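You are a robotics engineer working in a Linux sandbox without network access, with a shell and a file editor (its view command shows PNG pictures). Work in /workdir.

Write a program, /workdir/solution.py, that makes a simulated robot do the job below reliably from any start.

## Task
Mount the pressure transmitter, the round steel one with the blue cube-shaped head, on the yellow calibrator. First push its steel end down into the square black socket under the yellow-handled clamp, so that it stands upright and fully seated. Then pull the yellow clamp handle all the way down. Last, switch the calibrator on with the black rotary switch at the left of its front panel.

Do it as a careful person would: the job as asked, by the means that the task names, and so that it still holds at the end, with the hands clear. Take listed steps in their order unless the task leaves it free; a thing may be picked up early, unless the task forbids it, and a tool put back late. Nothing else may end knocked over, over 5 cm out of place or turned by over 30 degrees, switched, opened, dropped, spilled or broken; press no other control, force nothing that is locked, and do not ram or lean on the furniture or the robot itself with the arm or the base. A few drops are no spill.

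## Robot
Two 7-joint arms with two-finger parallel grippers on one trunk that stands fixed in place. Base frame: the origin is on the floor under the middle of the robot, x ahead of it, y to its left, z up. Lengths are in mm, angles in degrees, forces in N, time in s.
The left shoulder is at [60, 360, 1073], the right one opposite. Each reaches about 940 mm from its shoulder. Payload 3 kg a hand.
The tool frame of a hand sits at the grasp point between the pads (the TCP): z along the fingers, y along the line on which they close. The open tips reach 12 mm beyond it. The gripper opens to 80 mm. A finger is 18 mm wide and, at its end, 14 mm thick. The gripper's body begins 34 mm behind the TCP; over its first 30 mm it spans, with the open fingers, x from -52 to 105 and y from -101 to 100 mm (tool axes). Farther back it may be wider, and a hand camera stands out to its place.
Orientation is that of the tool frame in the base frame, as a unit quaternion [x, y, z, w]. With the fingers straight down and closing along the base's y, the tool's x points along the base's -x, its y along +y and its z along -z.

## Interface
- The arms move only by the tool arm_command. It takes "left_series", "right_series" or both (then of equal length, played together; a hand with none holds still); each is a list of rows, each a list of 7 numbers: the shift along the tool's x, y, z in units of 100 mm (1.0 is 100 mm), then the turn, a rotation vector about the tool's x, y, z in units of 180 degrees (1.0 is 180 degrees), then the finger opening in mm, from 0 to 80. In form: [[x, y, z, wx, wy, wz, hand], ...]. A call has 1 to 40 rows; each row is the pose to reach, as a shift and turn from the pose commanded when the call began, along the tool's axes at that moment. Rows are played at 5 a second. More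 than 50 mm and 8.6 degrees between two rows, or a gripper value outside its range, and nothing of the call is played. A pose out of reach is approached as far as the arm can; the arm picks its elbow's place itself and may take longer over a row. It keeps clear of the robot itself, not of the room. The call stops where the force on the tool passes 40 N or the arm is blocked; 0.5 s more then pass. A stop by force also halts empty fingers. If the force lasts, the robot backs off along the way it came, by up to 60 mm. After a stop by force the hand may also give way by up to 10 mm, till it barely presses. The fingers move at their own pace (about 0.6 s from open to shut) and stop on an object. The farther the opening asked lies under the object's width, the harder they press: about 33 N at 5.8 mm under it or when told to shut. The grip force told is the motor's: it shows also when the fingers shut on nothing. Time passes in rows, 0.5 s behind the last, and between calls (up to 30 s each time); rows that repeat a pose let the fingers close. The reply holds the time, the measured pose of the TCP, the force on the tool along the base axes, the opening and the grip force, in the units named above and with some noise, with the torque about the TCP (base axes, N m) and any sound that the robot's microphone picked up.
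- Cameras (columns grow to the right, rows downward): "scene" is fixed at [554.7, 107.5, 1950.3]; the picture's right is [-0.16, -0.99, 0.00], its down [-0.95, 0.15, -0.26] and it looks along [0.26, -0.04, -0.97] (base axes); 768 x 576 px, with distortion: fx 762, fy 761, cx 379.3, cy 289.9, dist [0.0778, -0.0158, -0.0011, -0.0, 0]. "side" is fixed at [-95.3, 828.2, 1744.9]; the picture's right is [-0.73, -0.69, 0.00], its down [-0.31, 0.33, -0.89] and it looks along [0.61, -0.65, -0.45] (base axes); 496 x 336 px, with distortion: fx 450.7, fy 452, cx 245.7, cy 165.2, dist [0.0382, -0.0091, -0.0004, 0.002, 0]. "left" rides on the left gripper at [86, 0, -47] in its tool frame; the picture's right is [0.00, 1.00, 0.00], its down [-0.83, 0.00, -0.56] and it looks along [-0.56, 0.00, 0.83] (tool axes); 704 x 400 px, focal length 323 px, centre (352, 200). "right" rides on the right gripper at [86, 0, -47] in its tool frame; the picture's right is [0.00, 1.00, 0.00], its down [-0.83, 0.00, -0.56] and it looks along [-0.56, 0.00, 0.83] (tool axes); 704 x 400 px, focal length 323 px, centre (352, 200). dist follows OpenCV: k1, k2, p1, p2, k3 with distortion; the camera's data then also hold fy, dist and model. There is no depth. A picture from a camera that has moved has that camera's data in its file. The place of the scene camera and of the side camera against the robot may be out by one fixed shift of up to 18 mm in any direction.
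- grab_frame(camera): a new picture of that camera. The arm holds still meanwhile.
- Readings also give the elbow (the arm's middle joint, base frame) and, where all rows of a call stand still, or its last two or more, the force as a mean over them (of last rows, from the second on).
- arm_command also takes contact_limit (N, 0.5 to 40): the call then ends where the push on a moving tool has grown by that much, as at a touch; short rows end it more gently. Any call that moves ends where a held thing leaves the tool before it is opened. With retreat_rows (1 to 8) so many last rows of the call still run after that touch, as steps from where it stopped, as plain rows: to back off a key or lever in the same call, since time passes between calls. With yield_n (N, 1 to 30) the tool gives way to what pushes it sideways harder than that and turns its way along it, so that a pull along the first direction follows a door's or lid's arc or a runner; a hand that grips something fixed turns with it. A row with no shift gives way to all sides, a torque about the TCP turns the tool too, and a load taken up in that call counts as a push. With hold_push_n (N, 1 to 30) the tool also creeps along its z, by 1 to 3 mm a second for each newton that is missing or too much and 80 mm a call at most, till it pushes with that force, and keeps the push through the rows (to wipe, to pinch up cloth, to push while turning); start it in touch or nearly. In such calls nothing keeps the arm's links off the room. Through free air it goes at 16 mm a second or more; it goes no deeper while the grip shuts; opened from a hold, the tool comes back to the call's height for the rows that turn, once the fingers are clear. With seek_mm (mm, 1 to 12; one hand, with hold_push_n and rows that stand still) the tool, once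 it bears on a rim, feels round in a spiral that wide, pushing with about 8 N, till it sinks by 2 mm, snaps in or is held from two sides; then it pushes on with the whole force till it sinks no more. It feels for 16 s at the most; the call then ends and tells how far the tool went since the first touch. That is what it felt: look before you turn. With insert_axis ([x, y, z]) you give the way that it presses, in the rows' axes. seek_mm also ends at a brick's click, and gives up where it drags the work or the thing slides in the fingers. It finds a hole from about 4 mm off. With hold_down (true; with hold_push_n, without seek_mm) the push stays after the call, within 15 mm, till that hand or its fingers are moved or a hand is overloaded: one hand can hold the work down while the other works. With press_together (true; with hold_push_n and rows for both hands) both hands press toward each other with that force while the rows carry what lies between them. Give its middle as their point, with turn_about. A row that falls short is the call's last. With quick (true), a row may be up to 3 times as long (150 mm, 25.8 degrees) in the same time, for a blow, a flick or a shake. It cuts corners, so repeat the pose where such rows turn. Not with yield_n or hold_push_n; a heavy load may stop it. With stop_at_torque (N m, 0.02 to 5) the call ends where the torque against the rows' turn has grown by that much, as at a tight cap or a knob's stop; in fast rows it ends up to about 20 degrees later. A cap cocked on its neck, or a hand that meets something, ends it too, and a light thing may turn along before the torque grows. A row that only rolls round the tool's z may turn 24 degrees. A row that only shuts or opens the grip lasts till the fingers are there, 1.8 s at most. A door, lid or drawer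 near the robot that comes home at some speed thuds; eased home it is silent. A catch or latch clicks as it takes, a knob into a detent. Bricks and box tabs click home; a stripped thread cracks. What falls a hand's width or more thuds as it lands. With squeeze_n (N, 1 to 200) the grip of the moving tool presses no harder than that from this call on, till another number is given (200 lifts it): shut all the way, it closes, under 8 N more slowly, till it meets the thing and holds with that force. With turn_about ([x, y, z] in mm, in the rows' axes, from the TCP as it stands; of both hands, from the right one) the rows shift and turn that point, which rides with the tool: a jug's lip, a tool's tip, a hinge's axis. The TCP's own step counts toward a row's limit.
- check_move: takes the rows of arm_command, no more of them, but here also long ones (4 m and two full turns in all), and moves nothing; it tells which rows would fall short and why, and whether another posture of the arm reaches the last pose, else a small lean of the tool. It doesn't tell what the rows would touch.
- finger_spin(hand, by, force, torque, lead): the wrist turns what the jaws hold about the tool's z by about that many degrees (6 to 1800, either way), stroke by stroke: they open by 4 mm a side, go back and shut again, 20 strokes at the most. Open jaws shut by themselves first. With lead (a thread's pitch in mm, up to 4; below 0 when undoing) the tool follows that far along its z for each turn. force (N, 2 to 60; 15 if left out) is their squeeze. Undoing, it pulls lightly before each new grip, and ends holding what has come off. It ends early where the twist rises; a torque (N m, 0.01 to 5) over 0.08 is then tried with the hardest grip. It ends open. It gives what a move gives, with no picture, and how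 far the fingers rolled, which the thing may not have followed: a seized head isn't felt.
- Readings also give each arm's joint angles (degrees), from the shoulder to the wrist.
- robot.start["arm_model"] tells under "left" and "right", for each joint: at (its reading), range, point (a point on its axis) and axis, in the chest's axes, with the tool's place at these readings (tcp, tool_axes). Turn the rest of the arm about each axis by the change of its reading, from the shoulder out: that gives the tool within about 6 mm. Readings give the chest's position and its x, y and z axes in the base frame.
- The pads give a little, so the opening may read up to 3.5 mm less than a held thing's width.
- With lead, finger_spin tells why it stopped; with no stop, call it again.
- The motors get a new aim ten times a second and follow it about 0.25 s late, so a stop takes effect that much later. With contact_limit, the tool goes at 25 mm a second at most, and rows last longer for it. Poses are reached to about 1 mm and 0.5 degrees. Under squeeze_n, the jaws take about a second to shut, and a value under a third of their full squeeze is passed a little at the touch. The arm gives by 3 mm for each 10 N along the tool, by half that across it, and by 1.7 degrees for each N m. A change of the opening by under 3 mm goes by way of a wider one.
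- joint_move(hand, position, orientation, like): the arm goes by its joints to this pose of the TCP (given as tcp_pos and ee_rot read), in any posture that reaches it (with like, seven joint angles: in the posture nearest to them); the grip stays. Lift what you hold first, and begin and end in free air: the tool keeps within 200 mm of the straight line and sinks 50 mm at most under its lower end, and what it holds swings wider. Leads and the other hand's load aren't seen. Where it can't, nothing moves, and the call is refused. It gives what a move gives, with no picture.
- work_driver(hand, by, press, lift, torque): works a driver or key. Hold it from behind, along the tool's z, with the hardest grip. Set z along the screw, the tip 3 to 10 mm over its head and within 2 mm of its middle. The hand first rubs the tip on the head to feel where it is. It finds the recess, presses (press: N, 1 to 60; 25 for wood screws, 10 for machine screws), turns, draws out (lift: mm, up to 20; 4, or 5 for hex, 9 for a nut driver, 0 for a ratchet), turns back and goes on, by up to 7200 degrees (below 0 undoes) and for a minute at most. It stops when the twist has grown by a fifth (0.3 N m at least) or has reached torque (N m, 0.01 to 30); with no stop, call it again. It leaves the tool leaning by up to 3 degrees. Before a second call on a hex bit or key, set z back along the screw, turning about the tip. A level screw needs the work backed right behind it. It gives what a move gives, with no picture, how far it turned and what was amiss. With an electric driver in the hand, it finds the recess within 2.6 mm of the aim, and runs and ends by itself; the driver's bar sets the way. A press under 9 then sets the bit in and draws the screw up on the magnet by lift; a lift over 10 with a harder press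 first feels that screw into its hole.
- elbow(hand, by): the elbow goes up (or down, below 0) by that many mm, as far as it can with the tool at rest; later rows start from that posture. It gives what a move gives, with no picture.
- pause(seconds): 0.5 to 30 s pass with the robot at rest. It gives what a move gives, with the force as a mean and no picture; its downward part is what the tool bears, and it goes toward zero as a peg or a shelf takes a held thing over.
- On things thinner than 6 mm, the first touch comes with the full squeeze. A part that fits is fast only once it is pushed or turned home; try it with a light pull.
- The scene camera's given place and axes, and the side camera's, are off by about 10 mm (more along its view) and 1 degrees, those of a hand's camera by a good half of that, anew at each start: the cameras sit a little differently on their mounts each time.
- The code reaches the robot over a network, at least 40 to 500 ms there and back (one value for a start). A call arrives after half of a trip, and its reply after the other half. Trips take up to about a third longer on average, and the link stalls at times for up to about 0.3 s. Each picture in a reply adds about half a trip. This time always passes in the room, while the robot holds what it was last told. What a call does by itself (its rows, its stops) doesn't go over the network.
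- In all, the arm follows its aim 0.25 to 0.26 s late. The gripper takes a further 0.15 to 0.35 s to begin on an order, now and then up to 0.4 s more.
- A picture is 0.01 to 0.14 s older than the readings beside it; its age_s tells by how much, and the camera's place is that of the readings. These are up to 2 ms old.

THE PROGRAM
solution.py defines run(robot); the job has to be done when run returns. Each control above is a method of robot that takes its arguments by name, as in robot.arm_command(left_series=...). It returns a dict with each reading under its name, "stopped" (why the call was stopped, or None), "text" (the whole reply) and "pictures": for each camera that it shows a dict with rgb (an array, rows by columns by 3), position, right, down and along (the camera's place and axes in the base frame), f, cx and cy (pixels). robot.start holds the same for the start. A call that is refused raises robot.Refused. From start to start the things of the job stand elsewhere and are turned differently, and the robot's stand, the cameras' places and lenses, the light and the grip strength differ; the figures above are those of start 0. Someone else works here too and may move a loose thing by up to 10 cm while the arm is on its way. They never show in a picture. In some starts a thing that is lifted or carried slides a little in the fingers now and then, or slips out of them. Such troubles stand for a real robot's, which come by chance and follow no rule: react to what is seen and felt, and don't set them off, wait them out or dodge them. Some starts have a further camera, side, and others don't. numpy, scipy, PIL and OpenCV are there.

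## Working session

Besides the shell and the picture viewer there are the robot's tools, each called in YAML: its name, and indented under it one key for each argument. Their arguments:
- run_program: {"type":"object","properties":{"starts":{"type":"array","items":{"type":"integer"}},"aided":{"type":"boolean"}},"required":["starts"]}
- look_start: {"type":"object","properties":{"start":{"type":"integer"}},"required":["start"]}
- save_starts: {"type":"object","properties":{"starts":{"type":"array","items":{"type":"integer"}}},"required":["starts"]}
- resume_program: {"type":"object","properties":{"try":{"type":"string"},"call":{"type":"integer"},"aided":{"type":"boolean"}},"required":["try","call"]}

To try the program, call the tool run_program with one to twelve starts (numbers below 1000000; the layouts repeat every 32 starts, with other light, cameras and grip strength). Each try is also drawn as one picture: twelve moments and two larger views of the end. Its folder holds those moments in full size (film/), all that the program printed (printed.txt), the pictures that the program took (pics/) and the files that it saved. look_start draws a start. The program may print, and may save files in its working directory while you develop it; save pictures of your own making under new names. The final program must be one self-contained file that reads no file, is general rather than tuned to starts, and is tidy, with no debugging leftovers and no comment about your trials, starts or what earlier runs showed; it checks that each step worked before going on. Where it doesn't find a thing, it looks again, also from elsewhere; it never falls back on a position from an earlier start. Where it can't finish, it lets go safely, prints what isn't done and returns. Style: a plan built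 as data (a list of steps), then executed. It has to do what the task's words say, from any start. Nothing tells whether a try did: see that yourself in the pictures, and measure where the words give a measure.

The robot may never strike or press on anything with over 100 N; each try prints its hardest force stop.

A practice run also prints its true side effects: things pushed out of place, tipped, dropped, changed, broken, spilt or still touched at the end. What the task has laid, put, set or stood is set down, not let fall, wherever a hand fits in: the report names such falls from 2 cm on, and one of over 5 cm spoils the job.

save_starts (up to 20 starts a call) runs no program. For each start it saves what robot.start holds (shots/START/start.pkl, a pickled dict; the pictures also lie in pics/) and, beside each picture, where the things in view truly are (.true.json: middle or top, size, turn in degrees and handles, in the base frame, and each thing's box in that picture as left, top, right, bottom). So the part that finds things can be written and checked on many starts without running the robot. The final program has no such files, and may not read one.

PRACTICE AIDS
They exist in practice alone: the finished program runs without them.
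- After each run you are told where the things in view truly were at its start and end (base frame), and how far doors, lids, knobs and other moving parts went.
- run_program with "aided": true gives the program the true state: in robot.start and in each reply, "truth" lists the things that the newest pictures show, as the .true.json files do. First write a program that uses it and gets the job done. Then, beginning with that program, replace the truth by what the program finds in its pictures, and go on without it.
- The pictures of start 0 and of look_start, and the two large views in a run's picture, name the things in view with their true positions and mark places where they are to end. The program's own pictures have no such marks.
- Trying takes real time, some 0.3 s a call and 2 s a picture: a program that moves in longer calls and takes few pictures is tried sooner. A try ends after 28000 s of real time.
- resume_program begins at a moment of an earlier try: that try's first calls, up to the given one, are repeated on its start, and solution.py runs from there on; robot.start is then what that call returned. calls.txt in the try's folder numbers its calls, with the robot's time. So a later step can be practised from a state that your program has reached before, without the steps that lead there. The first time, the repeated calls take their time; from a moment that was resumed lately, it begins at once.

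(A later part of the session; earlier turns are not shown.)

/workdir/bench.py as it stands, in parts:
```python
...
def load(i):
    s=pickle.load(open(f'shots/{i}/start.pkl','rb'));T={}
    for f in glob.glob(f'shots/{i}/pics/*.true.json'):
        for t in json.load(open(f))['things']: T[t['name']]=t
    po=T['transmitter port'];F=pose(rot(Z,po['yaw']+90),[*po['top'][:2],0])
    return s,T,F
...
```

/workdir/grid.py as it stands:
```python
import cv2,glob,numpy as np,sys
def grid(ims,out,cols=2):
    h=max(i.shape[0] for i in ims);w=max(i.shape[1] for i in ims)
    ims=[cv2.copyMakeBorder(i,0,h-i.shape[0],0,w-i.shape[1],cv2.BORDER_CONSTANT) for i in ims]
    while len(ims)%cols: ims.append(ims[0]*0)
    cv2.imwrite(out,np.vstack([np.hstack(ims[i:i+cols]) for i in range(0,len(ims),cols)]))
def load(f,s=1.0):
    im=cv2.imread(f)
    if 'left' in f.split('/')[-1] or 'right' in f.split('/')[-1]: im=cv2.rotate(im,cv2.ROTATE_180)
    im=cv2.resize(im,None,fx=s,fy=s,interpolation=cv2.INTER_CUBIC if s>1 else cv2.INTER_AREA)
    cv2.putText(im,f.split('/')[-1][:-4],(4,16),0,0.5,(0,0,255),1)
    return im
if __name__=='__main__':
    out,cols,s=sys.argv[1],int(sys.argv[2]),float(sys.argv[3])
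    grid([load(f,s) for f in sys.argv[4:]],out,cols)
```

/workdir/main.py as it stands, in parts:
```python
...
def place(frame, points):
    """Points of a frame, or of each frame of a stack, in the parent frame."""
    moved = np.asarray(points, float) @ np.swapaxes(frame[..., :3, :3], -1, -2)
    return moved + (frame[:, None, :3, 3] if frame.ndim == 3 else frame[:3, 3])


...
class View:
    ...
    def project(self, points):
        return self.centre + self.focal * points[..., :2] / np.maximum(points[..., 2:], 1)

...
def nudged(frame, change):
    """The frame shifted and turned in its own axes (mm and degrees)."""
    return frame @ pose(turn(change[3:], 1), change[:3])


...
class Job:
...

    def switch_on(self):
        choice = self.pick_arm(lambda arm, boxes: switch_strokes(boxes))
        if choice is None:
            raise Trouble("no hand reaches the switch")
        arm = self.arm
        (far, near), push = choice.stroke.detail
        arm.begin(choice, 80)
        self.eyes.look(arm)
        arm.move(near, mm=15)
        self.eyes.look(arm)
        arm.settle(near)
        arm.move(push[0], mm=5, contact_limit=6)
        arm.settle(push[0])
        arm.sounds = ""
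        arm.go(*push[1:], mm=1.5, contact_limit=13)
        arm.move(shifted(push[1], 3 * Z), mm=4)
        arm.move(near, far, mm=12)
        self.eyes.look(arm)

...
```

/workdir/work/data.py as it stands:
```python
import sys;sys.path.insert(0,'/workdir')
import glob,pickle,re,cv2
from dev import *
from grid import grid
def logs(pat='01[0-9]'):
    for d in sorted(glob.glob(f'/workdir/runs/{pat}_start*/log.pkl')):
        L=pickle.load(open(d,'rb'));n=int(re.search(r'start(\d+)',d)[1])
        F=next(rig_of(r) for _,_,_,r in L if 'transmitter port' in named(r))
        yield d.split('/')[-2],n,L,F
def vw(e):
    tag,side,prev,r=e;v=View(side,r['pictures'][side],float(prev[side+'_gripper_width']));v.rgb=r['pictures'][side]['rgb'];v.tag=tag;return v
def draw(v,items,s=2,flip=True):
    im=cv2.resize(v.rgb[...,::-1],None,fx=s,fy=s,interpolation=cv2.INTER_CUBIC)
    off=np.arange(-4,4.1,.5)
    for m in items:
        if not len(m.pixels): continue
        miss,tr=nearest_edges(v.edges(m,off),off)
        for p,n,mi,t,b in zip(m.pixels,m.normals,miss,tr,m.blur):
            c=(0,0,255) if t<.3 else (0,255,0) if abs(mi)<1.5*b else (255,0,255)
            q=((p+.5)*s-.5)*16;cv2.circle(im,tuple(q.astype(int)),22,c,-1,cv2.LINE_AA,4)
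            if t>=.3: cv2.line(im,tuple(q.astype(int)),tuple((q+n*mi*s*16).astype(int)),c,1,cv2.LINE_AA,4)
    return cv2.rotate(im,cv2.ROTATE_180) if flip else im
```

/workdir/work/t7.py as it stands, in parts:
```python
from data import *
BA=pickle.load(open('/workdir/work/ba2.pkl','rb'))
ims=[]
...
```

View /workdir/work/a.png

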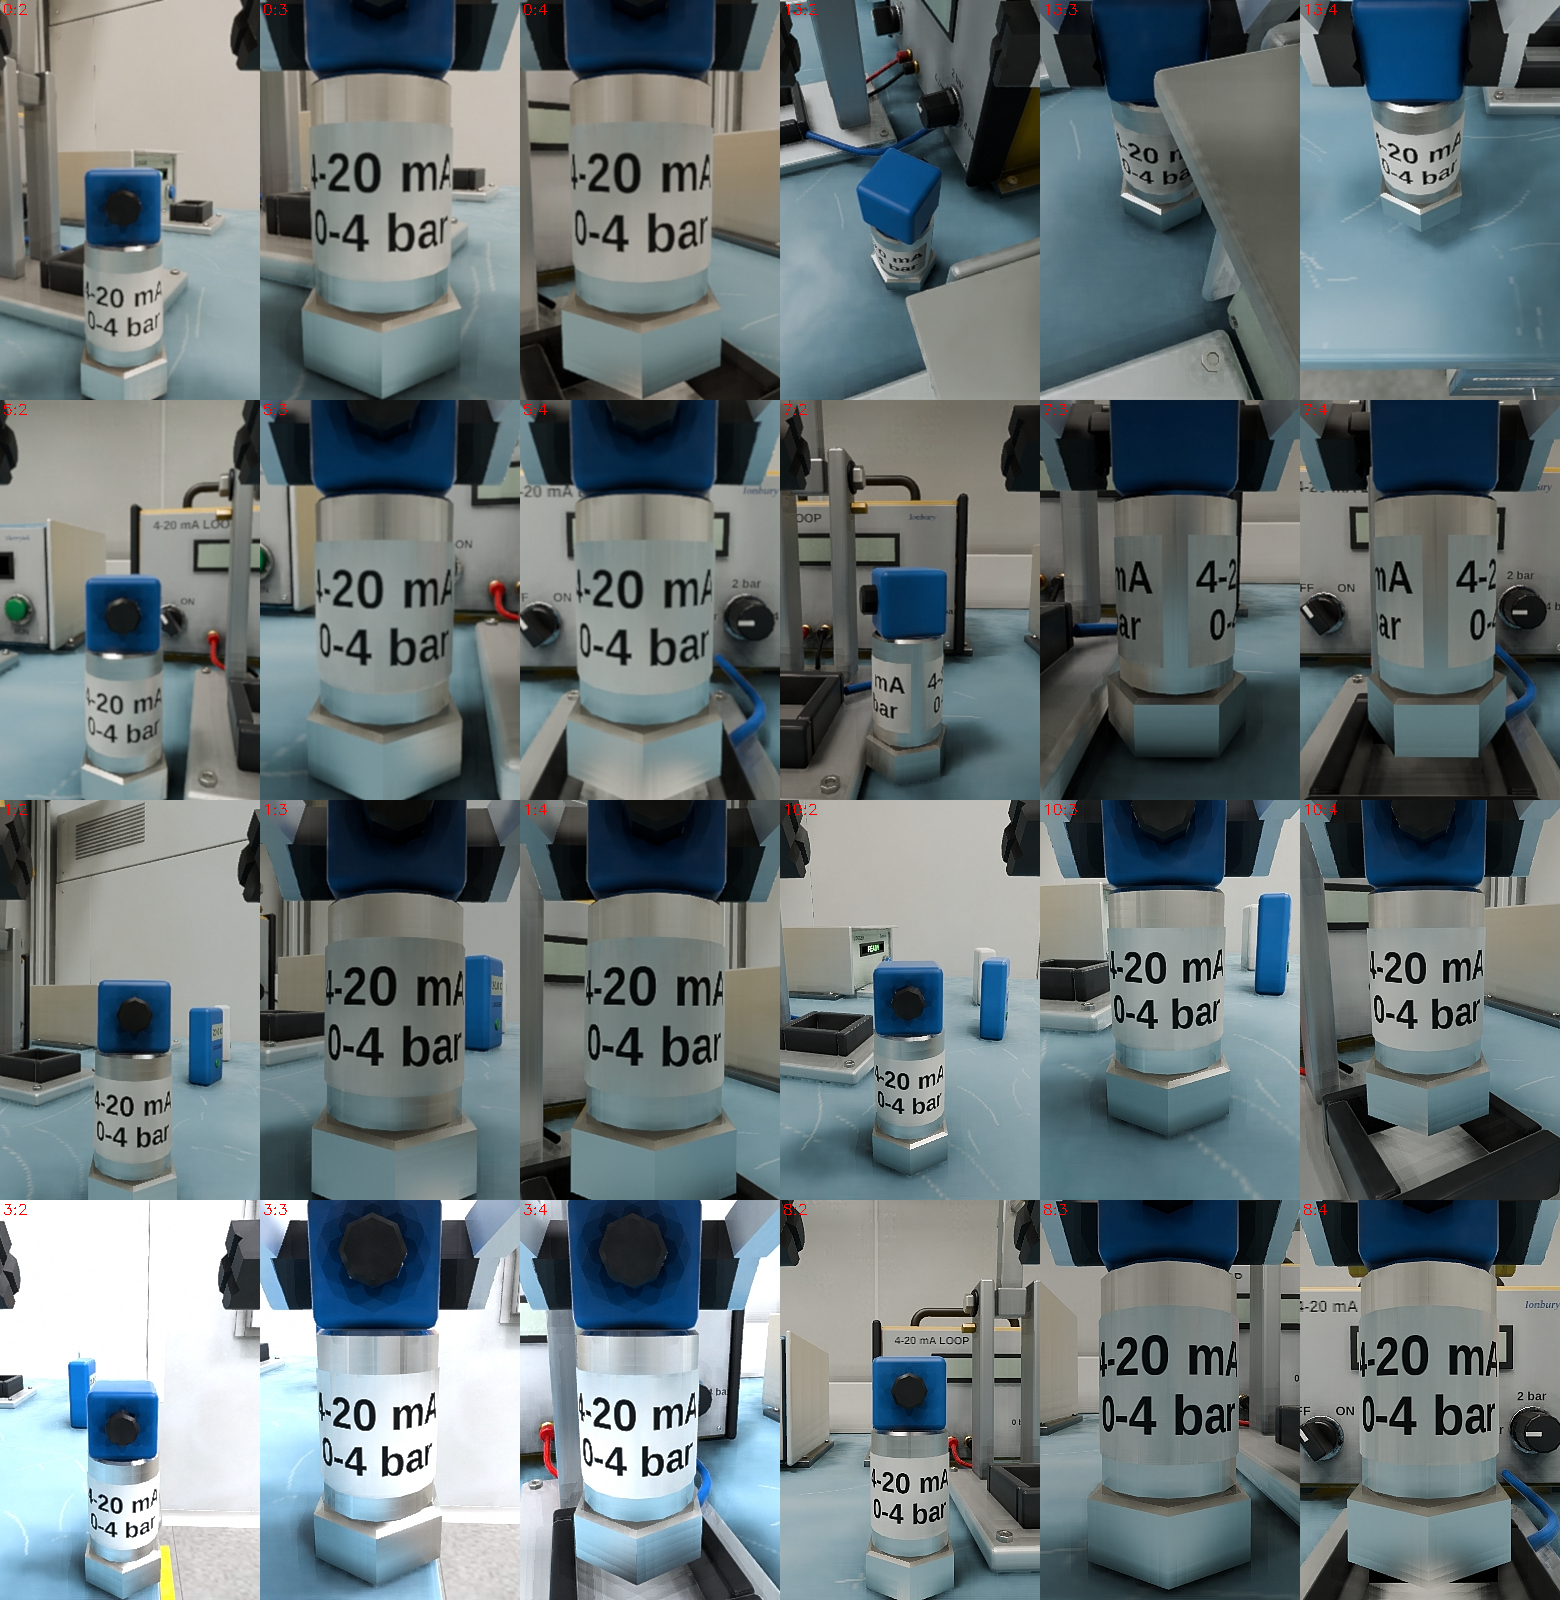

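```bash
cd /workdir; cat > work/t9.py <<'E'
from data import *
BA=pickle.load(open('/workdir/work/ba2.pkl','rb'))
ims=[]
for name,n,L,F in logs('01[2-9]'):
    for k,en in enumerate(L):
        v=vw(en)
        if v.tag!='switch_on' and not (k in(4,5) and n in(5,7,8)): continue
        T=np.linalg.inv(nudged(v.given,BA[name,v.camera]))@nudged(F,BA[name,'rig'])
        y,z=np.meshgrid(np.arange(105,45,-1/3),np.arange(75,15,-1/3));P=np.stack([117+0*y,y,z],-1)
        m=v.project(place(T,P.reshape(-1,3))).reshape(*P.shape[:2],2).astype(np.float32)
        im=cv2.remap(v.rgb[...,::-1].copy(),m[...,0],m[...,1],cv2.INTER_CUBIC);cv2.putText(im,f'{n}:{k} {np.linalg.inv(T)[:3,3].round().astype(int)}',(2,14),0,.4,(0,0,255),1);cv2.circle(im,(90,90),2,(0,0,255),-1);ims.append(im)
grid(ims,'/workdir/work/a.png',8)
E
python work/t9.py
```

```text
(no output)
```

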